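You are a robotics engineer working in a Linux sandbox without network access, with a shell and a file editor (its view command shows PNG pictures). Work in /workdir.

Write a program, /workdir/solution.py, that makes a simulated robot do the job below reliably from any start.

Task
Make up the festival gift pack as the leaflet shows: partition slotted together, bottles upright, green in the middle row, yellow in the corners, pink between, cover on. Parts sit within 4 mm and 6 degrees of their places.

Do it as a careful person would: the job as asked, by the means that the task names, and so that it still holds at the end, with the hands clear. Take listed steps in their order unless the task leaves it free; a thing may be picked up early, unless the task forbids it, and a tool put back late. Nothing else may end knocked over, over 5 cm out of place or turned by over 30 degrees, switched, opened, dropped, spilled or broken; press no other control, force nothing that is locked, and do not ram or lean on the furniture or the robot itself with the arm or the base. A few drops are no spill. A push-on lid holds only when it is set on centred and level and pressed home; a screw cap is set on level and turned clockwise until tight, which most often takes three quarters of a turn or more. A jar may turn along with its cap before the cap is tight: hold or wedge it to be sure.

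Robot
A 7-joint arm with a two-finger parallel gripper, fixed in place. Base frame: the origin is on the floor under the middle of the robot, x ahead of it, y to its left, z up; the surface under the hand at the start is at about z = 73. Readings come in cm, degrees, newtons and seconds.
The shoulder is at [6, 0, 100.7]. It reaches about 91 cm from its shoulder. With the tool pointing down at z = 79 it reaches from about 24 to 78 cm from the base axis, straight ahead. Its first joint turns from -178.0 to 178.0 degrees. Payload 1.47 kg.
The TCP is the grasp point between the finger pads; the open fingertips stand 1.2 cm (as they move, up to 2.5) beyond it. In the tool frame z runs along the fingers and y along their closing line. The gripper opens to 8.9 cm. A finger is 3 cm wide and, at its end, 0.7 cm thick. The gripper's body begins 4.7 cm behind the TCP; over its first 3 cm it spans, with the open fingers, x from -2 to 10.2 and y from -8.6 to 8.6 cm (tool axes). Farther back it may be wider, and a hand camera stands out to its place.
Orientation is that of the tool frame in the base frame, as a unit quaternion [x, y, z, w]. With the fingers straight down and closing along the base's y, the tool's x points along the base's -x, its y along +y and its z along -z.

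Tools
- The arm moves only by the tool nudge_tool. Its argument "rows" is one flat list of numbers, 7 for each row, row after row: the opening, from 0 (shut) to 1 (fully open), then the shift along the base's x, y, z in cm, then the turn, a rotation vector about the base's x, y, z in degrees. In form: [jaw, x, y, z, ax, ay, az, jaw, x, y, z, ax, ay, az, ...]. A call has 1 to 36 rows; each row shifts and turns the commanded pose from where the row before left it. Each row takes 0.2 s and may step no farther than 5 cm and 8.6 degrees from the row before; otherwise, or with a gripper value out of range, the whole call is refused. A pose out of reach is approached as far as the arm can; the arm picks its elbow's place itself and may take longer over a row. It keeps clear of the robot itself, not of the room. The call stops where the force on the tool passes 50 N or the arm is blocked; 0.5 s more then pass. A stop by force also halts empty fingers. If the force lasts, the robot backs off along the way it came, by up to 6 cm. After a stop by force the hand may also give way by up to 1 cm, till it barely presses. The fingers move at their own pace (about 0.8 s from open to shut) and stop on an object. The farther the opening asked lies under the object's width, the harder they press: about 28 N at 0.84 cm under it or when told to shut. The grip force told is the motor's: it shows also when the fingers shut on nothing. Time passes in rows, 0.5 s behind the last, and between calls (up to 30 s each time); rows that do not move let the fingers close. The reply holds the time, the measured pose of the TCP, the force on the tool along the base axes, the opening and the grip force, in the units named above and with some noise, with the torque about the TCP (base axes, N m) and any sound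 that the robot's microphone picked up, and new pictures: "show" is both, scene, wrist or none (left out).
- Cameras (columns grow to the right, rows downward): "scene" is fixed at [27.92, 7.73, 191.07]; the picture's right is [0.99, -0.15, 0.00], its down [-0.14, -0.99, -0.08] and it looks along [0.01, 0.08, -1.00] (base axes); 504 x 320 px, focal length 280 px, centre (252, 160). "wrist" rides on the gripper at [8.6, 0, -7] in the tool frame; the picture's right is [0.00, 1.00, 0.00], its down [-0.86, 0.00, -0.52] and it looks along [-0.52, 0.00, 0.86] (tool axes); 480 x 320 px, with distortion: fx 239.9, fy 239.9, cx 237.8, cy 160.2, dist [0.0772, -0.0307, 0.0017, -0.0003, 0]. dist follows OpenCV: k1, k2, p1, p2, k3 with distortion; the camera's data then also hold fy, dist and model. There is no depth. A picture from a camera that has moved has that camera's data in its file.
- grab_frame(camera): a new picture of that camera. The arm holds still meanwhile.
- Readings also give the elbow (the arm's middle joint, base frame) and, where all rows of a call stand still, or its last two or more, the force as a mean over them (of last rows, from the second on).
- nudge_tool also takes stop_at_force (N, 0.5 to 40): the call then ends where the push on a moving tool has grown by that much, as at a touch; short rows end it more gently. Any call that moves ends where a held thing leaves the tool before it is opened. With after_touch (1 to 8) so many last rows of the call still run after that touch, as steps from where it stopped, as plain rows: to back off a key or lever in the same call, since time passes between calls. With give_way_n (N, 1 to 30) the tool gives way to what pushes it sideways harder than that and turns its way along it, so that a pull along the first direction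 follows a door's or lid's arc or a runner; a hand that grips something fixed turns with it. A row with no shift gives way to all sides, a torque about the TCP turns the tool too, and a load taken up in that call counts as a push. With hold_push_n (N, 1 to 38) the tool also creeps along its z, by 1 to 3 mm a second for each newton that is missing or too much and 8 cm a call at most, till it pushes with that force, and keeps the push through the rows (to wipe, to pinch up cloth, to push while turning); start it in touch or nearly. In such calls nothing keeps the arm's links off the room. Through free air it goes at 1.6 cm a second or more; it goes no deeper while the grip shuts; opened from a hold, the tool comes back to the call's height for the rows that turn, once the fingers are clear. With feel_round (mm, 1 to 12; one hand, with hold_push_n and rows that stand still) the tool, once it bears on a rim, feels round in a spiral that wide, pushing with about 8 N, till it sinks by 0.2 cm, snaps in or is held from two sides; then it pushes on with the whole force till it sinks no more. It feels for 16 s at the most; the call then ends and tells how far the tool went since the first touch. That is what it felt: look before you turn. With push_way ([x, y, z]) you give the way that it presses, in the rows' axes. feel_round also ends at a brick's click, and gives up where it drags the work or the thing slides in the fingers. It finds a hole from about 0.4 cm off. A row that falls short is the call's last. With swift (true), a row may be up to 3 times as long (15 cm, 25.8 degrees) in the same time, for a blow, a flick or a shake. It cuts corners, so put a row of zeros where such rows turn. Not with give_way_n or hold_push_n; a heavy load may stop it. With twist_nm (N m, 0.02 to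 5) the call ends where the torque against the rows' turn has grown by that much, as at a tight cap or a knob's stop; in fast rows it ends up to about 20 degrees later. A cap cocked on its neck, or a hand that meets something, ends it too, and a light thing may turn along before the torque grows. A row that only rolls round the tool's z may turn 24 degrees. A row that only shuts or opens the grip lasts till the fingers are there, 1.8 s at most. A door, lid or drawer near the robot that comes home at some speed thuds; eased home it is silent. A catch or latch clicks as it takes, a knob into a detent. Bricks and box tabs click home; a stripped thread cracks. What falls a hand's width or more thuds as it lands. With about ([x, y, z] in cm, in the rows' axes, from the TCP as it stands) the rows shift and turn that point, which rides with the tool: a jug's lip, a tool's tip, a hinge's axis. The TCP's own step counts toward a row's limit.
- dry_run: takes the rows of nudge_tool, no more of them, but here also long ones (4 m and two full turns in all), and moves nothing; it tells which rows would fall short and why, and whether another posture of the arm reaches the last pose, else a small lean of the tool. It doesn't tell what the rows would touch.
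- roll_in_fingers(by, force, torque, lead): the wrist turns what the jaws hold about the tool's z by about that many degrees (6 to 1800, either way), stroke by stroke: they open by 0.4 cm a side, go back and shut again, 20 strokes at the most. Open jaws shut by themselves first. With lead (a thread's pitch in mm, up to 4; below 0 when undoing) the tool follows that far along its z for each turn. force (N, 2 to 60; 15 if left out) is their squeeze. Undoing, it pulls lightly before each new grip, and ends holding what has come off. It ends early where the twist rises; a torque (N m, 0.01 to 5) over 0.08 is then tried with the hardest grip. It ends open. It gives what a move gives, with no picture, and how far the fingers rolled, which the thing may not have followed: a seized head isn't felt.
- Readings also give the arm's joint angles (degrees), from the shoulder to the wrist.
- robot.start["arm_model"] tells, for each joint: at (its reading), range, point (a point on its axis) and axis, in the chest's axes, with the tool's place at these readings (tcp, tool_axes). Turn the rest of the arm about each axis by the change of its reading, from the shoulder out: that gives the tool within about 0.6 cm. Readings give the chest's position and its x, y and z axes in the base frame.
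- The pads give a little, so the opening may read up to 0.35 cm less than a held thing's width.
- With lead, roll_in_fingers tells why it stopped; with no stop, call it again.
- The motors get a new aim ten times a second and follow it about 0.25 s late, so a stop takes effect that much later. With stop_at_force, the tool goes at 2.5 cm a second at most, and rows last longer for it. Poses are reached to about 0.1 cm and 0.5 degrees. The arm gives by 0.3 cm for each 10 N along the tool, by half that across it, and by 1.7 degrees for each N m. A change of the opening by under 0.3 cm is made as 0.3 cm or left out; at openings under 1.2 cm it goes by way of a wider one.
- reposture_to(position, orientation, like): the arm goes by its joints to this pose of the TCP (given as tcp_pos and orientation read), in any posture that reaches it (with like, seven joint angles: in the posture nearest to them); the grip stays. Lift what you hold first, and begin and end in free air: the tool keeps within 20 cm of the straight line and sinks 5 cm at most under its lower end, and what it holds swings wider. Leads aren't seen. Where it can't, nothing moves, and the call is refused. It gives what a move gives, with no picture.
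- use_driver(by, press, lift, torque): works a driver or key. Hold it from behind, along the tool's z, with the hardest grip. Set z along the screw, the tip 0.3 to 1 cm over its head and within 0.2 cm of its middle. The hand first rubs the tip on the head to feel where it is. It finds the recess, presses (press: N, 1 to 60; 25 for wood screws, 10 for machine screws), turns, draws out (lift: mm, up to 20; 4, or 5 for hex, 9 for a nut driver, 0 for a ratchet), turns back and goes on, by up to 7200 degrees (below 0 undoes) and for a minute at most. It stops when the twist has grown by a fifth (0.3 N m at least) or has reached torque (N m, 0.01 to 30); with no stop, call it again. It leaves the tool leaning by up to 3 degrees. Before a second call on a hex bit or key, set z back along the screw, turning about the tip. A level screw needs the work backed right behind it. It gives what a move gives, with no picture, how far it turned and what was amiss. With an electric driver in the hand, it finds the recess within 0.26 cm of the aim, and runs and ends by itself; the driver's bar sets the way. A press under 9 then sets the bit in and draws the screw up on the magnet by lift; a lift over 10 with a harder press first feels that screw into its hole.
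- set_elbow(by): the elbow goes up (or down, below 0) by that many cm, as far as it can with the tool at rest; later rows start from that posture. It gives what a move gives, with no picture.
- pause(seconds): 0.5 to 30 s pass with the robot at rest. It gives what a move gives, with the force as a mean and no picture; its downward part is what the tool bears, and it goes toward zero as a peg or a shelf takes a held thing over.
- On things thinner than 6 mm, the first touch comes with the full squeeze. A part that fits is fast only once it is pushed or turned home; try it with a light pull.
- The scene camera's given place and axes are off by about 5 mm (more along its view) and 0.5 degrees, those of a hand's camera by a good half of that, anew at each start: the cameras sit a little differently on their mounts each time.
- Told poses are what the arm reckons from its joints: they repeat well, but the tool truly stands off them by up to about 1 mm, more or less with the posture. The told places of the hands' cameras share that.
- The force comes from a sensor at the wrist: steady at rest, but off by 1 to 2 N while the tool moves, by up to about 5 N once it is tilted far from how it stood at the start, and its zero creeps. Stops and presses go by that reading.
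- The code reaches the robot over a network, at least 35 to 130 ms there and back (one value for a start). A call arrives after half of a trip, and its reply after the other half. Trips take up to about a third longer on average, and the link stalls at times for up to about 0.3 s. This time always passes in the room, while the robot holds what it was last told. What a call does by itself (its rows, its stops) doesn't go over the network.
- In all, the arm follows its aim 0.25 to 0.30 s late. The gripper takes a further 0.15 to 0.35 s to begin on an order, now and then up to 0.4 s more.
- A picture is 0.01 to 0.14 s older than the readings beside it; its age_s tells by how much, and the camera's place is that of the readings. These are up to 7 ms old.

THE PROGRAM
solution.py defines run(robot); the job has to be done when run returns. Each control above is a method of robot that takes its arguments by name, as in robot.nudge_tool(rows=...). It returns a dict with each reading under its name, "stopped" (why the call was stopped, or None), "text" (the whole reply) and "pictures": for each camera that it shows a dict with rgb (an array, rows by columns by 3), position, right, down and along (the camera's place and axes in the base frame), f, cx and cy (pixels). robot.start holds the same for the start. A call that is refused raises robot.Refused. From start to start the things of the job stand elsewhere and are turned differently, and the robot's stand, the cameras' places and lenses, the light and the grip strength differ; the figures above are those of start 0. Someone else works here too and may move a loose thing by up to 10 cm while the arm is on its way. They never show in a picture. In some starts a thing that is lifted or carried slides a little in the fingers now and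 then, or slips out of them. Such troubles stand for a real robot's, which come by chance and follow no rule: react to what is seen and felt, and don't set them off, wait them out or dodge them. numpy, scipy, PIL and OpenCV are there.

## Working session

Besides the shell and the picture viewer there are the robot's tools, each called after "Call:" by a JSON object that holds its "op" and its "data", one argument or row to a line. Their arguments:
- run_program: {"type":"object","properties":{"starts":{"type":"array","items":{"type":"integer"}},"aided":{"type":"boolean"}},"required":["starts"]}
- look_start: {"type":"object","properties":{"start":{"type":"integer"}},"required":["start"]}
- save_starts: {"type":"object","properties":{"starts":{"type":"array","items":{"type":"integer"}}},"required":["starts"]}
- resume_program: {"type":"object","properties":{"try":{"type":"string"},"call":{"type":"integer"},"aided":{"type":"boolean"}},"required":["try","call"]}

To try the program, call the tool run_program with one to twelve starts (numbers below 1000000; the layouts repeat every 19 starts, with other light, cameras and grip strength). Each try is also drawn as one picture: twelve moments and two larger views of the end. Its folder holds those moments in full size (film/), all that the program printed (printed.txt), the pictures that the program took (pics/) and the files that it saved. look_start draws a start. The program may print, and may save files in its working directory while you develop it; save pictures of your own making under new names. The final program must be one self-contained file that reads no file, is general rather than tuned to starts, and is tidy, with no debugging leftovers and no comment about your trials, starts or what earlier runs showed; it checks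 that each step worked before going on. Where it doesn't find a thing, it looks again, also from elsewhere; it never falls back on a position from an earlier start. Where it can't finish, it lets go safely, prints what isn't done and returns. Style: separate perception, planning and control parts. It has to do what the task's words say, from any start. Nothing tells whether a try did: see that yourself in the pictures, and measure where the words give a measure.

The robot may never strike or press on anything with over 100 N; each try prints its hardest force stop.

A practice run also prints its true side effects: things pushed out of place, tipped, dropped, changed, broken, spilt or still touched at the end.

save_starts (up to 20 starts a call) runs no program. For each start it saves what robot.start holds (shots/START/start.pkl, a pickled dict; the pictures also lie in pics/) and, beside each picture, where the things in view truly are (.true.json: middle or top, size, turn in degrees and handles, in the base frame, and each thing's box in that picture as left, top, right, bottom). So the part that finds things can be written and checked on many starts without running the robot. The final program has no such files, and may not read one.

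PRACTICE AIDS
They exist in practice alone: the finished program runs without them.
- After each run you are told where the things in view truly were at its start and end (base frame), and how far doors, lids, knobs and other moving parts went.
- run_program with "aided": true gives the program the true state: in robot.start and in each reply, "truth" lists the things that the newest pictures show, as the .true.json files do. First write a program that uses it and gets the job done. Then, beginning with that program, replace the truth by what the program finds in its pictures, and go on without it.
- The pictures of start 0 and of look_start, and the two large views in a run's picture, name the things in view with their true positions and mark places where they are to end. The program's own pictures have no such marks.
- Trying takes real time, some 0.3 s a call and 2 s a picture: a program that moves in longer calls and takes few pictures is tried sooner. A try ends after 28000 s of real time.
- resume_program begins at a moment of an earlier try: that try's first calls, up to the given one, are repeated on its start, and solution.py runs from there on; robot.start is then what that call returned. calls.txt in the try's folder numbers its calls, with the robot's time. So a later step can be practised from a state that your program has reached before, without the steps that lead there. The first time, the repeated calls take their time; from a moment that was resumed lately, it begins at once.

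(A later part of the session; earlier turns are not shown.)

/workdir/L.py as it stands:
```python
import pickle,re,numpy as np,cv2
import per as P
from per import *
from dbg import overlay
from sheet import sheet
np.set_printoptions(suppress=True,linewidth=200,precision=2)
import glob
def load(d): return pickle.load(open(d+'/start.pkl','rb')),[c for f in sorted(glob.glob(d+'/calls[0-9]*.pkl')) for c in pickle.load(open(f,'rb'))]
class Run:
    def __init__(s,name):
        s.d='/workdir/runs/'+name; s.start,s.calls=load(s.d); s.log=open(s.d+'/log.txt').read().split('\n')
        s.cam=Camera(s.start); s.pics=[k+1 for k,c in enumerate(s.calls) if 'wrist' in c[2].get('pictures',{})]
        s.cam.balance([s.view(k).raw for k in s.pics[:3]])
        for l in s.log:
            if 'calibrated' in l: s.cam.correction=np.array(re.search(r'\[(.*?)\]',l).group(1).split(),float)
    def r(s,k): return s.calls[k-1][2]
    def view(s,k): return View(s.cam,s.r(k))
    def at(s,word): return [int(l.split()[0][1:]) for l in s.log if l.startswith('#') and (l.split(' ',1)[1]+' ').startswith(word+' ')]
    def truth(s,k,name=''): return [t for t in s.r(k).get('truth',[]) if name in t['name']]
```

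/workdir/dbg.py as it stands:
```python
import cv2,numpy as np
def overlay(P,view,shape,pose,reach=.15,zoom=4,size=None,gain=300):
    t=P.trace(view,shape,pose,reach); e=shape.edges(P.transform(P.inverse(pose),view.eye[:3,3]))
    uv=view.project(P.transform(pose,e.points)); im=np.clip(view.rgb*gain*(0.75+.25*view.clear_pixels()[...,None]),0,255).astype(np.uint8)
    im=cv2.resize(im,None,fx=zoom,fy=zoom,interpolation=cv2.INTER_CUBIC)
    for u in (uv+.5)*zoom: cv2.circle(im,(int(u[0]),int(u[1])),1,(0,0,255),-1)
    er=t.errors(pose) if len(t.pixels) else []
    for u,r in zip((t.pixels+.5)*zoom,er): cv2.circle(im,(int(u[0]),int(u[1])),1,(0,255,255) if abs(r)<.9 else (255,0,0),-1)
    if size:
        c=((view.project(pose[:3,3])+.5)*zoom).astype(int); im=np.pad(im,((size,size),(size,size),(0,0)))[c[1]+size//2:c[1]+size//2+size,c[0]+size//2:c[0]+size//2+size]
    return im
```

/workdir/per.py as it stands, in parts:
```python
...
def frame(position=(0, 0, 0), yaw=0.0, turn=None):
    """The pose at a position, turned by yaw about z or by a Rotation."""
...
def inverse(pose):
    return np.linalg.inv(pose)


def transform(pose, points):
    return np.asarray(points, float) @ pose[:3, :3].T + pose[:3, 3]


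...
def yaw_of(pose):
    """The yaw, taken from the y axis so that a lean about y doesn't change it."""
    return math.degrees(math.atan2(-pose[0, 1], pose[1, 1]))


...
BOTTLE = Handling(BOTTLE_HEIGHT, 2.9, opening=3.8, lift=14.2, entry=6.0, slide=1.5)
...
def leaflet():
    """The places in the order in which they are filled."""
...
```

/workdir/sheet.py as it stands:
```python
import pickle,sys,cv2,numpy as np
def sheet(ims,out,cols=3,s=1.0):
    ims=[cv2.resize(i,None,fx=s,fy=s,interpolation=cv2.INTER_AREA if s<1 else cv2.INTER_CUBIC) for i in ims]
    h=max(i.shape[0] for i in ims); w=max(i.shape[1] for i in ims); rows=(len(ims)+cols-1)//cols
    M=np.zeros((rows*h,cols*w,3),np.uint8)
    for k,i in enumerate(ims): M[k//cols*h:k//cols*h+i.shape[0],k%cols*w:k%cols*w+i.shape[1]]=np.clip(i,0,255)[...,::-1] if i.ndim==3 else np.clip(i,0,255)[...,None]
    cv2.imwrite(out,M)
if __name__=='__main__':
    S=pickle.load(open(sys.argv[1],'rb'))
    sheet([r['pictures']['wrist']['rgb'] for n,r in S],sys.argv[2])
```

View /workdir/v/a.png

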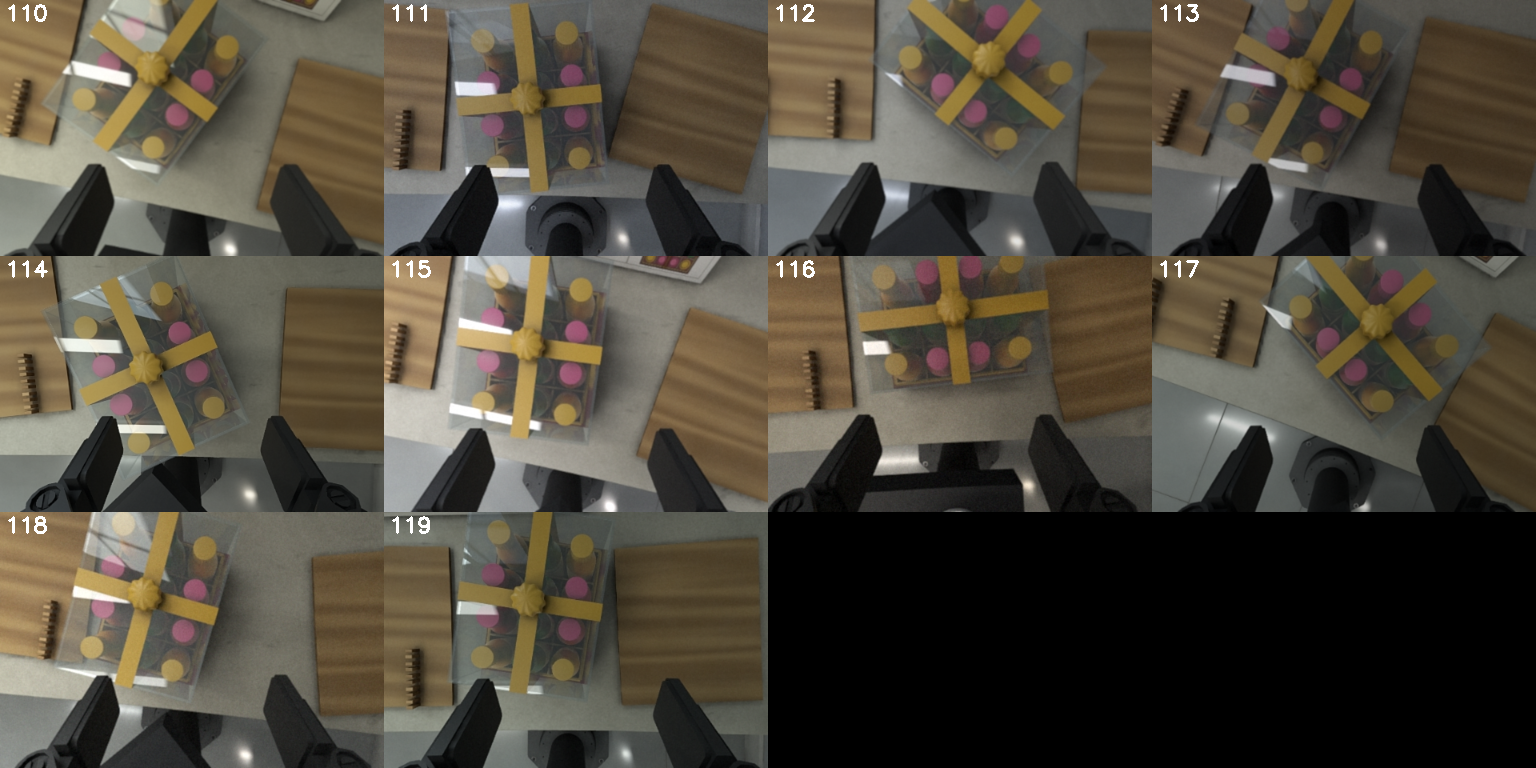

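```bash
cd /workdir && grep -n "cells\|CENTRE\|MISHAP\|home\| cap " runs/063_start91/log.txt | cut -c1-330 | tail -32; python - <<'E'
from L import *
R=Run('063_start91')
cells=[p for p in leaflet() if p.handling is BOTTLE]
last={}
for k in R.pics:
    tr=R.r(k).get('truth',[])
    b=[t for t in tr if 'base' in t['name']]
    if b: B=frame(b[0]['centre'],b[0]['yaw'])
    for t in tr:
        if 'mango' in t['name']:
            p=transform(inverse(B),t['centre'])
            if abs(p[0])<10 and abs(p[1])<8 and p[2]<4.3:
                key=(np.sign(p[0]),np.sign(p[1])); e=(p[:2]-[key[0]*7.95,key[1]*5.3]).round(2)
                s=(t['centre'],t.get('tilt'),B[:2,3].tolist(),yaw_of(B))
                if last.get(key)!=s: print(k,key,e,s); last[key]=s
E
```

```text
147:#261 cells 3 3 ((0 [ 0.1  -0.01  0.04]) (1 [ 0.05  0.03 -0.07]) (3 [ 0.02 -0.04  0.05]))
148:#264 cap 0 [[ 51.29 -21.4   86.33] yaw -0.0 tilt 0.0 sup 0.91 n 110 sd [0.01 0.01 0.02 0.   0.   0.  ]]
152:#272 home True [ 0.01 -0.01 -0.02]
154:#277 cells 4 4 ((0 [0.09 0.02 0.04]) (1 [0.03 0.04 0.02]) (2 [0.06 0.02 0.02]) (4 [-0.13 -0.09 -0.01]))
155:#280 cap 0 [[ 43.69 -21.08  86.33] yaw -0.0 tilt 0.0 sup 0.93 n 112 sd [0.01 0.01 0.02 0.   0.   0.  ]]
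159:#288 home True [ 0.02  0.04 -0.05]
161:#293 cells 4 5 ((0 [ 0.06  0.01 -0.02]) (3 [-0.01  0.    0.03]) (1 [ 0.03  0.03 -0.01]) (5 [-0.03 -0.    0.02]))
162:#296 cap 0 [[ 58.87 -21.77  86.35] yaw -0.0 tilt 0.0 sup 0.84 n 106 sd [0.01 0.01 0.02 0.   0.   0.  ]]
166:#304 home True [-0.   -0.   -0.04]
168:#309 cells 3 6 ((2 [ 0.07  0.03 -0.11]) (4 [-0.12 -0.09 -0.05]) (6 [ 0.01 -0.01 -0.02]))
169:#312 cap 0 [[ 36.08 -20.76  86.33] yaw -0.0 tilt 0.0 sup 0.94 n 113 sd [0.01 0.01 0.02 0.   0.   0.  ]]
173:#320 home True [ 0.07  0.03 -0.05]
175:#325 cells 5 7 ((0 [ 0.05 -0.    0.01]) (3 [-0.04 -0.04  0.  ]) (1 [0.01 0.01 0.  ]) (7 [-0.05  0.05  0.03]) (5 [-0.05 -0.02 -0.02]))
176:#328 cap 0 [[ 50.87 -29.41  86.29] yaw -0.0 tilt 0.0 sup 0.96 n 115 sd [0.01 0.01 0.02 0.   0.   0.  ]]
180:#336 home True [0.06 0.04 0.35]
182:#341 cells 8 8 ((3 [ 0.05 -0.02 -0.13]) (0 [ 0.11  0.01 -0.05]) (1 [ 0.05  0.04 -0.  ]) (2 [ 0.04  0.01 -0.08]) (8 [ 0.09  0.03 -0.11]) (7 [ 0.03  0.07 -0.15]) (6 [-0.02  0.02 -0.02]) (4 [-0.15 -0.1  -0.05]))
183:#344 cap 0 [[ 43.29 -29.05  86.27] yaw -0.0 tilt 0.0 sup 0.93 n 113 sd [0.01 0.01 0.02 0.   0.   0.  ]]
186:#347 MISHAP the part slipped out of the fingers
188:#351 cells 8 9 ((3 [ 0.04 -0.01 -0.07]) (2 [ 0.01  0.02 -0.07]) (0 [ 0.12  0.02 -0.05]) (1 [ 0.08  0.04 -0.04]) (8 [ 0.08  0.04 -0.11]) (7 [ 0.01  0.09 -0.1 ]) (4 [-0.15 -0.08 -0.06]) (5 [ 0.03 -0.01 -0.09]))
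190:#354 cells 7 9 ((3 [-0.03  0.   -0.06]) (0 [0.08 0.04 0.07]) (1 [0.01 0.06 0.  ]) (2 [-0.    0.01  0.02]) (8 [ 0.03  0.02 -0.05]) (4 [-0.21 -0.09 -0.01]) (5 [-0.03 -0.01 -0.13]))
192:#361 cap 0 [[ 43.18 -29.    86.29] yaw -0.0 tilt 0.0 sup 0.96 n 116 sd [0.01 0.01 0.02 0.   0.   0.  ]]
196:#369 home True [ 0.04  0.03 -0.08]
198:#374 cells 9 9 ((3 [ 0.02 -0.01 -0.03]) (1 [ 0.07  0.04 -0.01]) (0 [ 0.12  0.02 -0.02]) (2 [ 0.01  0.01 -0.05]) (8 [ 0.07  0.02 -0.09]) (9 [ 0.03 -0.06 -0.08]) (7 [-0.01  0.11 -0.06]) (4 [-0.15 -0.09 -0.02]) (5 [-0.   -0.01 -0.04]))
199:#377 cap 0 [[ 58.5  -29.75  86.35] yaw -0.0 tilt 0.0 sup 0.94 n 114 sd [0.01 0.01 0.02 0.   0.   0.  ]]
203:#385 home True [ 0.05 -0.04 -0.05]
205:#390 cells 6 10 ((2 [ 0.04  0.03 -0.05]) (0 [ 0.11  0.02 -0.02]) (10 [-0.05  0.06 -0.04]) (8 [ 0.1   0.02 -0.03]) (6 [-0.    0.    0.03]) (4 [-0.14 -0.08 -0.02]))
206:#393 cap 0 [[ 35.68 -28.73  86.25] yaw -0.0 tilt 0.0 sup 0.97 n 116 sd [0.01 0.01 0.02 0.   0.   0.  ]]
210:#401 home True [ 0.06  0.01 -0.11]
212:#406 cells 10 11 ((2 [ 0.02  0.03 -0.04]) (3 [ 0.05  0.01 -0.05]) (0 [ 0.13  0.04 -0.04]) (1 [ 0.08  0.06 -0.04]) (10 [-0.04  0.07 -0.05]) (11 [ 0.15  0.04 -0.05]) (8 [ 0.09  0.02 -0.01]) (9 [ 0.03 -0.06 -0.01]) (7 [ 0.01  0.1  -0.04]) (4 [-0.13 -0.09  0.01]))
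214:#409 cells 11 12 ((3 [0.01 0.02 0.02]) (1 [0.07 0.07 0.05]) (2 [0.05 0.03 0.01]) (0 [ 0.13  0.05 -0.03]) (10 [-0.03  0.08  0.02]) (11 [0.13 0.06 0.06]) (8 [0.1  0.03 0.01]) (9 [ 0.03 -0.04  0.  ]) (6 [0.02 0.04 0.03]) (7 [-0.02  0.14 -0.01]) (4 [-0.14 -0.07 -0.03]))
216:#412 cells 6 12 ((0 [ 0.06  0.01 -0.  ]) (3 [-0.03 -0.   -0.04]) (1 [ 0.02  0.03 -0.01]) (8 [ 0.02  0.01 -0.02]) (9 [-0.05 -0.08 -0.08]) (5 [-0.05 -0.02  0.02]))
223:#423 home True [-0.04  0.01 -0.03]
276 (np.float64(-1.0), np.float64(1.0)) [-0.28 -0.2 ] ([47.1, 22.3, 80.0], 0, [52.4, 14.2], -25.0)
292 (np.float64(1.0), np.float64(1.0)) [-0.06  0.03] ([61.8, 15.7, 80.0], 0, [52.4, 14.2], -25.0)
324 (np.float64(1.0), np.float64(-1.0)) [-0.04  0.16] ([57.4, 6.2, 80.0], 0, [52.4, 14.2], -25.0)
```

Call:
{"op": "run_program", "data": {
  "starts": [120,121,122,123,124,125,126,127,128,129,130,131]
}}

```text
start 120: the program ran to its end; ended at 934 s after 407 calls; force stops 0; side effects: none; picture: runs/066_start120/film.png
truly, at the start (base frame, cm): gift pack base middle [33.3, 37.3, 76.0], turned 41.0 degrees; gift pack cover middle [15.6, 65.8, 79.5], turned -45.0 degrees; long partition strip middle [6.3, 56.6, 76.8], turned -45.0 degrees; long partition strip middle [7.9, 58.2, 76.8], turned -45.0 degrees; short partition strip middle [1.4, 51.7, 76.8], turned -45.0 degrees; short partition strip middle [3.0, 53.3, 76.8], turned -45.0 degrees; short partition strip middle [4.7, 55.0, 76.8], turned -45.0 degrees; mango sherbet bottle middle [47.6, 6.8, 80.0], turned 74.0 degrees; rose sherbet bottle middle [53.9, -0.4, 80.0], turned 155.0 degrees; rose sherbet bottle middle [58.6, 7.0, 80.0], turned 47.0 degrees; mango sherbet bottle middle [52.7, 12.4, 80.0], turned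 56.0 degrees; khus sherbet bottle middle [41.7, 12.2, 80.0], turned 20.0 degrees; khus sherbet bottle middle [46.8, 17.8, 80.0], turned 65.0 degrees; khus sherbet bottle middle [51.9, 23.4, 80.0], turned 47.0 degrees; khus sherbet bottle middle [57.1, 29.0, 80.0], turned 29.0 degrees; mango sherbet bottle middle [57.8, 18.0, 80.0], turned 38.0 degrees
truly, at the end (base frame, cm): gift pack base middle [33.4, 37.3, 76.0], turned 41.0 degrees; gift pack cover middle [33.3, 37.3, 83.7], turned -139.0 degrees; long partition strip middle [35.2, 35.4, 76.8], turned -139.0 degrees; short partition strip middle [37.5, 40.8, 76.8], turned -49.0 degrees; short partition strip middle [29.4, 33.8, 76.8], turned -49.0 degrees; mango sherbet bottle middle [42.7, 38.5, 80.0], turned 111.0 degrees; rose sherbet bottle middle [38.9, 35.0, 80.0], turned -158.0 degrees; rose sherbet bottle middle [32.0, 43.0, 80.0], turned 99.0 degrees; mango sherbet bottle middle [35.8, 46.5, 80.0], turned 99.0 degrees; khus sherbet bottle middle [39.3, 42.6, 80.0], turned 54.0 degrees; khus sherbet bottle middle [35.4, 39.0, 80.0], turned 96.0 degrees; khus sherbet bottle middle [31.4, 35.6, 80.0], turned 76.0 degrees; khus sherbet bottle middle [27.3, 32.1, 80.0], turned 56.0 degrees; mango sherbet bottle middle [23.8, 36.1, 80.0], turned 83.0 degrees; rose sherbet bottle middle [27.9, 39.5, 80.0], turned 79.0 degrees; rose sherbet bottle middle [34.8, 31.6, 80.0], turned 106.0 degrees
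The gift pack is made up.

start 121: the program ran to its end; ended at 964 s after 419 calls; force stops 0; side effects: none; picture: runs/066_start121/film.png
truly, at the start (base frame, cm): gift pack base middle [40.9, 34.5, 76.0], turned -134.0 degrees; gift pack cover middle [28.0, 64.9, 79.5], turned -63.0 degrees; long partition strip middle [16.3, 58.9, 76.8], turned -63.0 degrees; long partition strip middle [18.4, 60.0, 76.8], turned -63.0 degrees; short partition strip middle [10.2, 55.8, 76.8], turned -63.0 degrees; short partition strip middle [12.3, 56.8, 76.8], turned -63.0 degrees; short partition strip middle [14.3, 57.9, 76.8], turned -63.0 degrees; mango sherbet bottle middle [57.6, 4.7, 80.0], turned -44.0 degrees; rose sherbet bottle middle [63.5, 0.8, 80.0], turned 59.0 degrees; rose sherbet bottle middle [69.3, 5.8, 80.0], turned 41.0 degrees; mango sherbet bottle middle [64.0, 11.9, 80.0], turned 50.0 degrees; khus sherbet bottle middle [53.0, 12.9, 80.0], turned 14.0 degrees; khus sherbet bottle middle [58.7, 17.9, 80.0], turned 59.0 degrees; khus sherbet bottle middle [64.5, 22.9, 80.0], turned 41.0 degrees; khus sherbet bottle middle [70.2, 27.9, 80.0], turned 23.0 degrees; mango sherbet bottle middle [69.7, 16.9, 80.0], turned 32.0 degrees
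truly, at the end (base frame, cm): gift pack base middle [40.9, 34.6, 76.0], turned -134.0 degrees; gift pack cover middle [40.8, 34.5, 83.7], turned -134.0 degrees; long partition strip middle [42.8, 32.7, 76.8], turned -134.0 degrees; short partition strip middle [40.8, 34.6, 76.8], turned 136.0 degrees; short partition strip middle [44.6, 38.4, 76.8], turned 136.0 degrees; short partition strip middle [37.2, 30.7, 76.8], turned 136.0 degrees; mango sherbet bottle middle [39.2, 25.2, 80.0], turned -12.0 degrees; rose sherbet bottle middle [38.9, 40.2, 80.0], turned 109.0 degrees; rose sherbet bottle middle [35.2, 36.3, 80.0], turned 87.0 degrees; mango sherbet bottle middle [31.5, 32.4, 80.0], turned 93.0 degrees; khus sherbet bottle middle [42.7, 36.5, 80.0], turned 44.0 degrees; khus sherbet bottle middle [39.0, 32.6, 80.0], turned 85.0 degrees; khus sherbet bottle middle [35.4, 28.9, 80.0], turned 64.0 degrees; khus sherbet bottle middle [46.4, 40.3, 80.0], turned 44.0 degrees; mango sherbet bottle middle [42.5, 44.0, 80.0], turned 68.0 degrees; rose sherbet bottle middle [42.9, 28.9, 80.0], turned 52.0 degrees
cover: the part slipped out of the fingers
The gift pack is made up.

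start 122: the program ran to its end; ended at 947 s after 406 calls; force stops 0; side effects: none; picture: runs/066_start122/film.png
truly, at the start (base frame, cm): gift pack base middle [56.9, 15.6, 76.0], turned -16.0 degrees; gift pack cover middle [61.3, 47.9, 79.5], turned 79.0 degrees; long partition strip middle [47.6, 46.3, 76.8], turned -102.0 degrees; long partition strip middle [49.9, 45.8, 76.8], turned -102.0 degrees; short partition strip middle [40.9, 47.7, 76.8], turned -102.0 degrees; short partition strip middle [43.1, 47.2, 76.8], turned -102.0 degrees; short partition strip middle [45.4, 46.7, 76.8], turned -102.0 degrees; mango sherbet bottle middle [41.8, -11.6, 80.0], turned 20.0 degrees; rose sherbet bottle middle [40.9, -19.6, 80.0], turned 11.0 degrees; rose sherbet bottle middle [48.5, -20.5, 80.0], turned -7.0 degrees; mango sherbet bottle middle [49.4, -12.5, 80.0], turned 2.0 degrees; khus sherbet bottle middle [42.8, -3.7, 80.0], turned -34.0 degrees; khus sherbet bottle middle [50.3, -4.6, 80.0], turned 11.0 degrees; khus sherbet bottle middle [57.9, -5.4, 80.0], turned -7.0 degrees; khus sherbet bottle middle [65.4, -6.3, 80.0], turned -25.0 degrees; mango sherbet bottle middle [56.9, -13.4, 80.0], turned -16.0 degrees
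truly, at the end (base frame, cm): gift pack base middle [56.9, 15.6, 76.0], turned -16.0 degrees; gift pack cover middle [56.8, 15.5, 83.7], turned -16.0 degrees; long partition strip middle [57.6, 18.2, 76.8], turned 164.0 degrees; long partition strip middle [56.1, 13.1, 76.8], turned 164.0 degrees; short partition strip middle [56.9, 15.6, 76.8], turned -106.0 degrees; short partition strip middle [62.0, 14.2, 76.8], turned -106.0 degrees; short partition strip middle [51.7, 17.1, 76.8], turned -106.0 degrees; mango sherbet bottle middle [63.0, 8.2, 80.0], turned 47.0 degrees; rose sherbet bottle middle [57.9, 9.8, 80.0], turned 51.0 degrees; rose sherbet bottle middle [61.0, 19.9, 80.0], turned 39.0 degrees; mango sherbet bottle middle [66.0, 18.4, 80.0], turned 36.0 degrees; khus sherbet bottle middle [64.5, 13.3, 80.0], turned -14.0 degrees; khus sherbet bottle middle [59.5, 14.8, 80.0], turned 33.0 degrees; khus sherbet bottle middle [54.3, 16.3, 80.0], turned 18.0 degrees; khus sherbet bottle middle [49.2, 17.7, 80.0], turned 5.0 degrees; mango sherbet bottle middle [50.7, 22.9, 80.0], turned 26.0 degrees
The gift pack is made up.

start 123: the program ran to its end; ended at 952 s after 418 calls; force stops 0; side effects: none; picture: runs/066_start123/film.png
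truly, at the start (base frame, cm): gift pack base middle [28.6, 41.9, 76.0], turned -51.0 degrees; gift pack cover middle [16.9, 72.5, 79.5], turned -42.0 degrees; long partition strip middle [8.1, 62.8, 76.8], turned -42.0 degrees; long partition strip middle [9.7, 64.5, 76.8], turned -42.0 degrees; short partition strip middle [3.5, 57.7, 76.8], turned -42.0 degrees; short partition strip middle [5.0, 59.4, 76.8], turned -42.0 degrees; short partition strip middle [6.6, 61.1, 76.8], turned -42.0 degrees; mango sherbet bottle middle [44.5, 17.3, 80.0], turned 74.0 degrees; rose sherbet bottle middle [49.9, 9.5, 80.0], turned 9.0 degrees; rose sherbet bottle middle [55.5, 17.3, 80.0], turned 47.0 degrees; mango sherbet bottle middle [49.7, 22.8, 80.0], turned 56.0 degrees; khus sherbet bottle middle [38.7, 22.8, 80.0], turned 20.0 degrees; khus sherbet bottle middle [43.9, 28.3, 80.0], turned 65.0 degrees; khus sherbet bottle middle [49.1, 33.8, 80.0], turned 47.0 degrees; khus sherbet bottle middle [54.3, 39.4, 80.0], turned 29.0 degrees; mango sherbet bottle middle [54.9, 28.3, 80.0], turned 38.0 degrees
truly, at the end (base frame, cm): gift pack base middle [28.6, 41.9, 76.0], turned -51.0 degrees; gift pack cover middle [28.5, 41.8, 83.7], turned -51.0 degrees; long partition strip middle [26.5, 40.3, 76.8], turned -51.0 degrees; short partition strip middle [31.9, 37.8, 76.8], turned -141.0 degrees; short partition strip middle [25.2, 46.1, 76.8], turned -141.0 degrees; mango sherbet bottle middle [37.6, 39.0, 80.0], turned 100.0 degrees; rose sherbet bottle middle [22.7, 40.6, 80.0], turned 64.0 degrees; rose sherbet bottle middle [31.0, 47.3, 80.0], turned 90.0 degrees; mango sherbet bottle middle [27.7, 51.3, 80.0], turned 95.0 degrees; khus sherbet bottle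 middle [30.2, 39.8, 80.0], turned 44.0 degrees; khus sherbet bottle middle [26.8, 43.9, 80.0], turned 93.0 degrees; khus sherbet bottle middle [23.6, 48.1, 80.0], turned 79.0 degrees; khus sherbet bottle middle [33.6, 35.7, 80.0], turned 43.0 degrees; mango sherbet bottle middle [19.5, 44.8, 80.0], turned 82.0 degrees; rose sherbet bottle middle [34.4, 43.2, 80.0], turned 64.0 degrees; rose sherbet bottle middle [26.1, 36.4, 80.0], turned 110.0 degrees
The gift pack is made up.

start 124: the program ran to its end; ended at 1193 s after 532 calls; force stops 0; side effects: none; picture: runs/066_start124/film.png
truly, at the start (base frame, cm): gift pack base middle [32.2, 34.4, 76.0], turned -51.0 degrees; gift pack cover middle [15.1, 64.0, 79.5], turned -42.0 degrees; long partition strip middle [6.4, 54.2, 76.8], turned -42.0 degrees; long partition strip middle [7.9, 55.9, 76.8], turned -42.0 degrees; short partition strip middle [1.8, 49.1, 76.8], turned -42.0 degrees; short partition strip middle [3.3, 50.8, 76.8], turned -42.0 degrees; short partition strip middle [4.8, 52.5, 76.8], turned -42.0 degrees; mango sherbet bottle middle [44.7, 3.4, 80.0], turned 157.0 degrees; rose sherbet bottle middle [51.3, -0.2, 80.0], turned 65.0 degrees; rose sherbet bottle middle [56.5, 5.3, 80.0], turned 47.0 degrees; mango sherbet bottle middle [50.6, 10.8, 80.0], turned 56.0 degrees; khus sherbet bottle middle [38.3, 10.7, 80.0], turned 43.0 degrees; khus sherbet bottle middle [44.8, 16.3, 80.0], turned 65.0 degrees; khus sherbet bottle middle [50.0, 21.8, 80.0], turned 47.0 degrees; khus sherbet bottle middle [55.2, 27.3, 80.0], turned 29.0 degrees; mango sherbet bottle middle [55.8, 16.3, 80.0], turned 38.0 degrees
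truly, at the end (base frame, cm): gift pack base middle [32.2, 34.4, 76.0], turned -51.0 degrees; gift pack cover middle [32.2, 34.3, 83.7], turned -51.0 degrees; long partition strip middle [30.2, 32.7, 76.8], turned -51.0 degrees; short partition strip middle [35.6, 30.2, 76.8], turned -141.0 degrees; short partition strip middle [28.9, 38.5, 76.8], turned -141.0 degrees; mango sherbet bottle middle [33.1, 24.7, 80.0], turned -167.0 degrees; rose sherbet bottle middle [29.7, 29.0, 80.0], turned 115.0 degrees; rose sherbet bottle middle [38.1, 35.5, 80.0], turned 92.0 degrees; mango sherbet bottle middle [41.4, 31.4, 80.0], turned 84.0 degrees; khus sherbet bottle middle [37.2, 28.1, 80.0], turned 66.0 degrees; khus sherbet bottle middle [34.0, 32.3, 80.0], turned 91.0 degrees; khus sherbet bottle middle [30.6, 36.5, 80.0], turned 76.0 degrees; khus sherbet bottle middle [27.3, 40.5, 80.0], turned 62.0 degrees; mango sherbet bottle middle [31.5, 43.8, 80.0], turned 80.0 degrees; rose sherbet bottle middle [34.7, 39.7, 80.0], turned 71.0 degrees; rose sherbet bottle middle [26.4, 33.1, 80.0], turned 119.0 degrees
short strip: the part slipped out of the fingers
short strip: the part slipped out of the fingers
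yellow bottle: the part slipped out of the fingers
pink bottle: the part slipped out of the fingers
pink bottle: the part slipped out of the fingers
The gift pack is made up.

start 125: the program ran to its end; ended at 976 s after 414 calls; force stops 0; side effects: none; picture: runs/066_start125/film.png
truly, at the start (base frame, cm): gift pack base middle [34.8, 30.1, 76.0], turned 4.0 degrees; gift pack cover middle [22.2, 59.7, 79.5], turned -43.0 degrees; long partition strip middle [13.2, 50.1, 76.8], turned -43.0 degrees; long partition strip middle [14.8, 51.8, 76.8], turned -43.0 degrees; short partition strip middle [8.5, 45.1, 76.8], turned -43.0 degrees; short partition strip middle [10.1, 46.8, 76.8], turned -43.0 degrees; short partition strip middle [11.7, 48.5, 76.8], turned -43.0 degrees; mango sherbet bottle middle [55.1, -2.1, 80.0], turned -60.0 degrees; rose sherbet bottle middle [64.1, -8.8, 80.0], turned 49.0 degrees; rose sherbet bottle middle [68.3, -2.2, 80.0], turned 46.0 degrees; mango sherbet bottle middle [62.6, 3.4, 80.0], turned 55.0 degrees; khus sherbet bottle middle [50.1, 3.1, 80.0], turned 121.0 degrees; khus sherbet bottle middle [56.9, 9.0, 80.0], turned 64.0 degrees; khus sherbet bottle middle [62.2, 14.4, 80.0], turned 46.0 degrees; khus sherbet bottle middle [67.5, 19.8, 80.0], turned 28.0 degrees; mango sherbet bottle middle [67.9, 8.8, 80.0], turned 37.0 degrees
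truly, at the end (base frame, cm): gift pack base middle [34.8, 30.1, 76.0], turned 4.0 degrees; gift pack cover middle [34.7, 30.0, 83.7], turned 4.0 degrees; long partition strip middle [35.0, 27.4, 76.8], turned -176.0 degrees; short partition strip middle [34.8, 30.0, 76.8], turned -86.0 degrees; short partition strip middle [40.1, 30.4, 76.8], turned -86.0 degrees; short partition strip middle [29.5, 29.6, 76.8], turned -86.0 degrees; mango sherbet bottle middle [26.5, 34.7, 80.0], turned 2.0 degrees; rose sherbet bottle middle [32.4, 24.5, 80.0], turned 101.0 degrees; rose sherbet bottle middle [31.8, 35.1, 80.0], turned 101.0 degrees; mango sherbet bottle middle [42.3, 35.8, 80.0], turned 95.0 degrees; khus sherbet bottle middle [37.3, 30.2, 80.0], turned 161.0 degrees; khus sherbet bottle middle [32.2, 29.8, 80.0], turned 103.0 degrees; khus sherbet bottle middle [26.8, 29.4, 80.0], turned 86.0 degrees; khus sherbet bottle middle [42.7, 30.6, 80.0], turned 49.0 degrees; mango sherbet bottle middle [27.2, 24.1, 80.0], turned 77.0 degrees; rose sherbet bottle middle [37.1, 35.6, 80.0], turned 74.0 degrees
The gift pack is made up.

start 126: the program ran to its end; ended at 1155 s after 507 calls; force stops 0; side effects: none; picture: runs/066_start126/film.png
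truly, at the start (base frame, cm): gift pack base middle [35.6, 47.2, 76.0], turned -163.0 degrees; gift pack cover middle [21.2, 74.5, 79.5], turned -50.0 degrees; long partition strip middle [11.2, 66.1, 76.8], turned -50.0 degrees; long partition strip middle [13.0, 67.5, 76.8], turned -50.0 degrees; short partition strip middle [5.9, 61.6, 76.8], turned -50.0 degrees; short partition strip middle [7.7, 63.1, 76.8], turned -50.0 degrees; short partition strip middle [9.4, 64.6, 76.8], turned -50.0 degrees; mango sherbet bottle middle [45.9, 17.7, 80.0], turned 81.0 degrees; rose sherbet bottle middle [52.4, 10.6, 80.0], turned -129.0 degrees; rose sherbet bottle middle [58.4, 17.2, 80.0], turned 38.0 degrees; mango sherbet bottle middle [53.5, 23.5, 80.0], turned 47.0 degrees; khus sherbet bottle middle [42.6, 25.1, 80.0], turned 11.0 degrees; khus sherbet bottle middle [48.6, 29.8, 80.0], turned 56.0 degrees; khus sherbet bottle middle [54.6, 34.5, 80.0], turned 38.0 degrees; khus sherbet bottle middle [60.6, 39.1, 80.0], turned 20.0 degrees; mango sherbet bottle middle [59.5, 28.2, 80.0], turned 29.0 degrees
truly, at the end (base frame, cm): gift pack base middle [35.6, 47.0, 76.0], turned -166.0 degrees; gift pack cover middle [35.7, 47.0, 83.7], turned 14.0 degrees; long partition strip middle [35.0, 49.6, 76.8], turned -166.0 degrees; long partition strip middle [36.3, 44.5, 76.8], turned -166.0 degrees; short partition strip middle [35.7, 47.0, 76.8], turned -76.0 degrees; short partition strip middle [40.9, 48.3, 76.8], turned -76.0 degrees; short partition strip middle [30.5, 45.7, 76.8], turned -75.0 degrees; mango sherbet bottle middle [29.6, 39.8, 80.0], turned 118.0 degrees; rose sherbet bottle middle [34.6, 41.3, 80.0], turned -86.0 degrees; rose sherbet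 bottle middle [31.9, 51.3, 80.0], turned 81.0 degrees; mango sherbet bottle middle [26.7, 50.1, 80.0], turned 88.0 degrees; khus sherbet bottle middle [28.0, 45.0, 80.0], turned 39.0 degrees; khus sherbet bottle middle [33.1, 46.5, 80.0], turned 80.0 degrees; khus sherbet bottle middle [38.3, 47.9, 80.0], turned 60.0 degrees; khus sherbet bottle middle [43.5, 48.8, 80.0], turned 35.0 degrees; mango sherbet bottle middle [42.2, 53.9, 80.0], turned 47.0 degrees
yellow bottle: the part slipped out of the fingers
yellow bottle: the part slipped out of the fingers
pink bottle: the part slipped out of the fingers
The gift pack is made up.

start 127: the program ran to its end; ended at 933 s after 413 calls; force stops 0; side effects: none; picture: runs/066_start127/film.png
truly, at the start (base frame, cm): gift pack base middle [36.4, 49.8, 76.0], turned 93.0 degrees; gift pack cover middle [18.8, 75.1, 79.5], turned -46.0 degrees; long partition strip middle [9.3, 66.0, 76.8], turned -46.0 degrees; long partition strip middle [11.0, 67.6, 76.8], turned -46.0 degrees; short partition strip middle [4.3, 61.2, 76.8], turned -46.0 degrees; short partition strip middle [6.0, 62.8, 76.8], turned -46.0 degrees; short partition strip middle [7.7, 64.4, 76.8], turned -46.0 degrees; mango sherbet bottle middle [50.1, 19.8, 80.0], turned 72.0 degrees; rose sherbet bottle middle [55.7, 14.2, 80.0], turned 63.0 degrees; rose sherbet bottle middle [61.1, 19.6, 80.0], turned 45.0 degrees; mango sherbet bottle middle [55.4, 25.2, 80.0], turned 54.0 degrees; khus sherbet bottle middle [44.4, 25.5, 80.0], turned 18.0 degrees; khus sherbet bottle middle [49.7, 30.9, 80.0], turned 63.0 degrees; khus sherbet bottle middle [55.1, 36.2, 80.0], turned 45.0 degrees; khus sherbet bottle middle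 [58.9, 42.6, 80.0], turned -69.0 degrees; mango sherbet bottle middle [60.8, 30.6, 80.0], turned 36.0 degrees
truly, at the end (base frame, cm): gift pack base middle [36.4, 49.8, 76.0], turned 93.0 degrees; gift pack cover middle [36.5, 49.8, 83.7], turned -87.0 degrees; long partition strip middle [39.1, 50.0, 76.8], turned -87.0 degrees; long partition strip middle [33.8, 49.7, 76.8], turned -87.0 degrees; short partition strip middle [36.5, 49.9, 76.8], turned -177.0 degrees; short partition strip middle [36.7, 44.5, 76.8], turned -177.0 degrees; short partition strip middle [36.2, 55.2, 76.8], turned -177.0 degrees; mango sherbet bottle middle [31.4, 41.5, 80.0], turned 106.0 degrees; rose sherbet bottle middle [31.3, 46.8, 80.0], turned 109.0 degrees; rose sherbet bottle middle [41.9, 47.4, 80.0], turned 79.0 degrees; mango sherbet bottle middle [42.1, 42.1, 80.0], turned 76.0 degrees; khus sherbet bottle middle [36.7, 41.8, 80.0], turned 38.0 degrees; khus sherbet bottle middle [36.6, 47.1, 80.0], turned 85.0 degrees; khus sherbet bottle middle [36.3, 52.5, 80.0], turned 69.0 degrees; khus sherbet bottle middle [36.0, 57.7, 80.0], turned -45.0 degrees; mango sherbet bottle middle [41.4, 58.0, 80.0], turned 66.0 degrees
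The gift pack is made up.

start 128: the program ran to its end; ended at 914 s after 408 calls; force stops 0; side effects: none; picture: runs/066_start128/film.png
truly, at the start (base frame, cm): gift pack base middle [39.4, 47.6, 76.0], turned 153.0 degrees; gift pack cover middle [16.1, 77.6, 79.5], turned -48.0 degrees; long partition strip middle [6.4, 68.8, 76.8], turned -48.0 degrees; long partition strip middle [8.1, 70.3, 76.8], turned -48.0 degrees; short partition strip middle [1.3, 64.1, 76.8], turned -48.0 degrees; short partition strip middle [3.0, 65.7, 76.8], turned -48.0 degrees; short partition strip middle [4.7, 67.2, 76.8], turned -48.0 degrees; mango sherbet bottle middle [49.8, 14.3, 80.0], turned 70.0 degrees; rose sherbet bottle middle [56.0, 9.8, 80.0], turned -131.0 degrees; rose sherbet bottle middle [60.9, 13.7, 80.0], turned 43.0 degrees; mango sherbet bottle middle [55.4, 19.5, 80.0], turned 52.0 degrees; khus sherbet bottle middle [44.3, 20.1, 80.0], turned 16.0 degrees; khus sherbet bottle middle [49.9, 25.3, 80.0], turned 61.0 degrees; khus sherbet bottle middle [55.4, 30.5, 80.0], turned 43.0 degrees; khus sherbet bottle middle [60.9, 35.8, 80.0], turned 25.0 degrees; mango sherbet bottle middle [60.9, 24.7, 80.0], turned 34.0 degrees
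truly, at the end (base frame, cm): gift pack base middle [39.4, 47.6, 76.0], turned 153.0 degrees; gift pack cover middle [39.4, 47.7, 83.7], turned -27.0 degrees; long partition strip middle [38.2, 45.3, 76.8], turned 153.0 degrees; short partition strip middle [44.1, 45.2, 76.8], turned -117.0 degrees; short partition strip middle [34.7, 50.1, 76.8], turned -117.0 degrees; mango sherbet bottle middle [44.0, 39.1, 80.0], turned 98.0 degrees; rose sherbet bottle middle [34.6, 44.0, 80.0], turned -85.0 degrees; rose sherbet bottle middle [44.3, 51.0, 80.0], turned 82.0 degrees; mango sherbet bottle middle [49.0, 48.7, 80.0], turned 79.0 degrees; khus sherbet bottle middle [46.5, 44.0, 80.0], turned 36.0 degrees; khus sherbet bottle middle [32.3, 51.3, 80.0], turned 94.0 degrees; khus sherbet bottle middle [37.0, 48.9, 80.0], turned 69.0 degrees; khus sherbet bottle middle [41.8, 46.3, 80.0], turned 45.0 degrees; mango sherbet bottle middle [34.7, 55.8, 80.0], turned 73.0 degrees; rose sherbet bottle middle [39.4, 53.4, 80.0], turned 67.0 degrees; rose sherbet bottle middle [39.5, 41.7, 80.0], turned -27.0 degrees
The gift pack is made up.

start 129: the program ran to its end; ended at 973 s after 428 calls; force stops 0; side effects: none; picture: runs/066_start129/film.png
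truly, at the start (base frame, cm): gift pack base middle [52.4, 14.2, 76.0], turned -25.0 degrees; gift pack cover middle [58.8, 45.8, 79.5], turned -93.0 degrees; long partition strip middle [45.7, 46.5, 76.8], turned -93.0 degrees; long partition strip middle [48.0, 46.3, 76.8], turned -93.0 degrees; short partition strip middle [38.8, 46.8, 76.8], turned -93.0 degrees; short partition strip middle [41.1, 46.7, 76.8], turned -93.0 degrees; short partition strip middle [43.4, 46.6, 76.8], turned -93.0 degrees; mango sherbet bottle middle [36.1, -20.7, 80.0], turned 24.0 degrees; rose sherbet bottle middle [35.7, -28.7, 80.0], turned 15.0 degrees; rose sherbet bottle middle [43.3, -29.0, 80.0], turned -3.0 degrees; mango sherbet bottle middle [43.6, -21.0, 80.0], turned 6.0 degrees; khus sherbet bottle middle [36.4, -12.7, 80.0], turned -30.0 degrees; khus sherbet bottle middle [44.0, -13.0, 80.0], turned 15.0 degrees; khus sherbet bottle middle [51.6, -13.4, 80.0], turned -3.0 degrees; khus sherbet bottle middle [59.2, -13.7, 80.0], turned -21.0 degrees; mango sherbet bottle middle [51.2, -21.4, 80.0], turned -12.0 degrees
truly, at the end (base frame, cm): gift pack base middle [52.4, 14.2, 76.0], turned -25.0 degrees; gift pack cover middle [52.4, 14.2, 83.7], turned 155.0 degrees; long partition strip middle [53.5, 16.6, 76.8], turned 155.0 degrees; long partition strip middle [51.3, 11.7, 76.8], turned 155.0 degrees; short partition strip middle [52.4, 14.2, 76.8], turned -115.0 degrees; short partition strip middle [57.1, 11.9, 76.8], turned -114.0 degrees; short partition strip middle [47.5, 16.4, 76.8], turned -114.0 degrees; mango sherbet bottle middle [57.3, 6.0, 80.0], turned 65.0 degrees; rose sherbet bottle middle [52.6, 8.2, 80.0], turned 69.0 degrees;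 rose sherbet bottle middle [57.0, 17.9, 80.0], turned 55.0 degrees; mango sherbet bottle middle [61.8, 15.6, 80.0], turned 49.0 degrees; khus sherbet bottle middle [59.6, 10.8, 80.0], turned 5.0 degrees; khus sherbet bottle middle [54.8, 13.1, 80.0], turned 49.0 degrees; khus sherbet bottle middle [49.9, 15.2, 80.0], turned 33.0 degrees; khus sherbet bottle middle [45.0, 17.4, 80.0], turned 16.0 degrees; mango sherbet bottle middle [47.3, 22.1, 80.0], turned 42.0 degrees
yellow bottle: the part slipped out of the fingers
The gift pack is made up.

start 130: the program ran to its end; ended at 1906 s after 781 calls; force stops 0; side effects: none; picture: runs/066_start130/film.png
truly, at the start (base frame, cm): gift pack base middle [41.6, 45.8, 76.0], turned -127.0 degrees; gift pack cover middle [25.9, 74.5, 79.5], turned -48.0 degrees; long partition strip middle [16.1, 65.8, 76.8], turned -48.0 degrees; long partition strip middle [17.8, 67.3, 76.8], turned -48.0 degrees; short partition strip middle [10.9, 61.2, 76.8], turned -48.0 degrees; short partition strip middle [12.7, 62.7, 76.8], turned -48.0 degrees; short partition strip middle [14.4, 64.2, 76.8], turned -48.0 degrees; mango sherbet bottle middle [53.6, 21.4, 80.0], turned 58.0 degrees; rose sherbet bottle middle [57.6, 13.1, 80.0], turned -70.0 degrees; rose sherbet bottle middle [64.3, 18.5, 80.0], turned 31.0 degrees; mango sherbet bottle middle [60.1, 25.3, 80.0], turned 40.0 degrees; khus sherbet bottle middle [49.5, 28.2, 80.0], turned 4.0 degrees; khus sherbet bottle middle [55.9, 32.2, 80.0], turned 49.0 degrees; khus sherbet bottle middle [62.4, 36.1, 80.0], turned 31.0 degrees; khus sherbet bottle middle [68.9, 40.1, 80.0], turned 13.0 degrees; mango sherbet bottle middle [66.6, 29.3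, 80.0], turned 22.0 degrees
truly, at the end (base frame, cm): gift pack base middle [36.8, 40.6, 76.0], turned -103.0 degrees; gift pack cover middle [36.8, 40.6, 83.7], turned -103.0 degrees; long partition strip middle [34.2, 41.3, 76.8], turned -104.0 degrees; long partition strip middle [39.4, 40.1, 76.8], turned -104.0 degrees; short partition strip middle [35.5, 35.5, 76.8], turned -14.0 degrees; short partition strip middle [38.1, 45.8, 76.8], turned 167.0 degrees; mango sherbet bottle middle [29.8, 34.2, 80.0], turned 88.0 degrees; rose sherbet bottle middle [31.1, 39.2, 80.0], turned -26.0 degrees; rose sherbet bottle middle [32.3, 44.4, 80.0], turned 73.0 degrees; mango sherbet bottle middle [33.6, 49.7, 80.0], turned 75.0 degrees; khus sherbet bottle middle [36.3, 38.1, 80.0], turned 23.0 degrees; khus sherbet bottle middle [37.4, 43.2, 80.0], turned 69.0 degrees; khus sherbet bottle middle [35.1, 33.0, 80.0], turned 48.0 degrees; khus sherbet bottle middle [38.8, 48.3, 80.0], turned 38.0 degrees; mango sherbet bottle middle [40.0, 31.7, 80.0], turned 39.0 degrees; rose sherbet bottle middle [41.3, 36.8, 80.0], turned 41.0 degrees
short strip: the part slipped out of the fingers
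short strip: the fingers did not get hold of the part
short strip: the fingers did not get hold of the part
short strip: the fingers could not take the fallen strip as it lay
short strip: the fingers could not take the fallen strip as it lay
short strip: the fingers could not take the fallen strip as it lay
short strip: the fingers could not take the fallen strip as it lay
short strip: the fingers could not take the fallen strip as it lay
The gift pack is made up.

start 131: the program ran to its end; ended at 937 s after 414 calls; force stops 0; side effects: none; picture: runs/066_start131/film.png
truly, at the start (base frame, cm): gift pack base middle [36.9, 33.9, 76.0], turned -78.0 degrees; gift pack cover middle [18.6, 62.2, 79.5], turned -41.0 degrees; long partition strip middle [9.9, 52.4, 76.8], turned -41.0 degrees; long partition strip middle [11.4, 54.1, 76.8], turned -41.0 degrees; short partition strip middle [5.4, 47.2, 76.8], turned -41.0 degrees; short partition strip middle [6.9, 48.9, 76.8], turned -41.0 degrees; short partition strip middle [8.4, 50.6, 76.8], turned -41.0 degrees; mango sherbet bottle middle [51.8, -1.1, 80.0], turned 116.0 degrees; rose sherbet bottle middle [57.9, -4.8, 80.0], turned 67.0 degrees; rose sherbet bottle middle [62.9, 0.9, 80.0], turned 49.0 degrees; mango sherbet bottle middle [55.8, 6.8, 80.0], turned -118.0 degrees; khus sherbet bottle middle [45.8, 5.6, 80.0], turned 22.0 degrees; khus sherbet bottle middle [50.7, 11.3, 80.0], turned 67.0 degrees; khus sherbet bottle middle [55.7, 17.1, 80.0], turned 49.0 degrees; khus sherbet bottle middle [60.6, 22.9, 80.0], turned 31.0 degrees; mango sherbet bottle middle [61.7, 11.9, 80.0], turned 40.0 degrees
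truly, at the end (base frame, cm): gift pack base middle [36.9, 33.9, 76.0], turned -78.0 degrees; gift pack cover middle [36.9, 33.9, 83.7], turned -77.0 degrees; long partition strip middle [34.3, 33.4, 76.8], turned -78.0 degrees; short partition strip middle [38.0, 28.8, 76.8], turned -168.0 degrees; short partition strip middle [35.7, 39.1, 76.8], turned -168.0 degrees; mango sherbet bottle middle [33.4, 25.0, 80.0], turned 159.0 degrees; rose sherbet bottle middle [32.2, 30.1, 80.0], turned 122.0 degrees; rose sherbet bottle middle [42.5, 32.5, 80.0], turned 89.0 degrees; mango sherbet bottle middle [40.4, 42.8, 80.0], turned -74.0 degrees; khus sherbet bottle middle [38.5, 26.1, 80.0], turned 52.0 degrees; khus sherbet bottle middle [35.2, 41.6, 80.0], turned 108.0 degrees; khus sherbet bottle middle [36.3, 36.6, 80.0], turned 81.0 degrees; khus sherbet bottle middle [37.5, 31.3, 80.0], turned 54.0 degrees; mango sherbet bottle middle [43.8, 27.3, 80.0], turned 64.0 degrees; rose sherbet bottle middle [31.2, 35.4, 80.0], turned 154.0 degrees; rose sherbet bottle middle [41.5, 37.6, 80.0], turned 113.0 degrees
The gift pack is made up.
```

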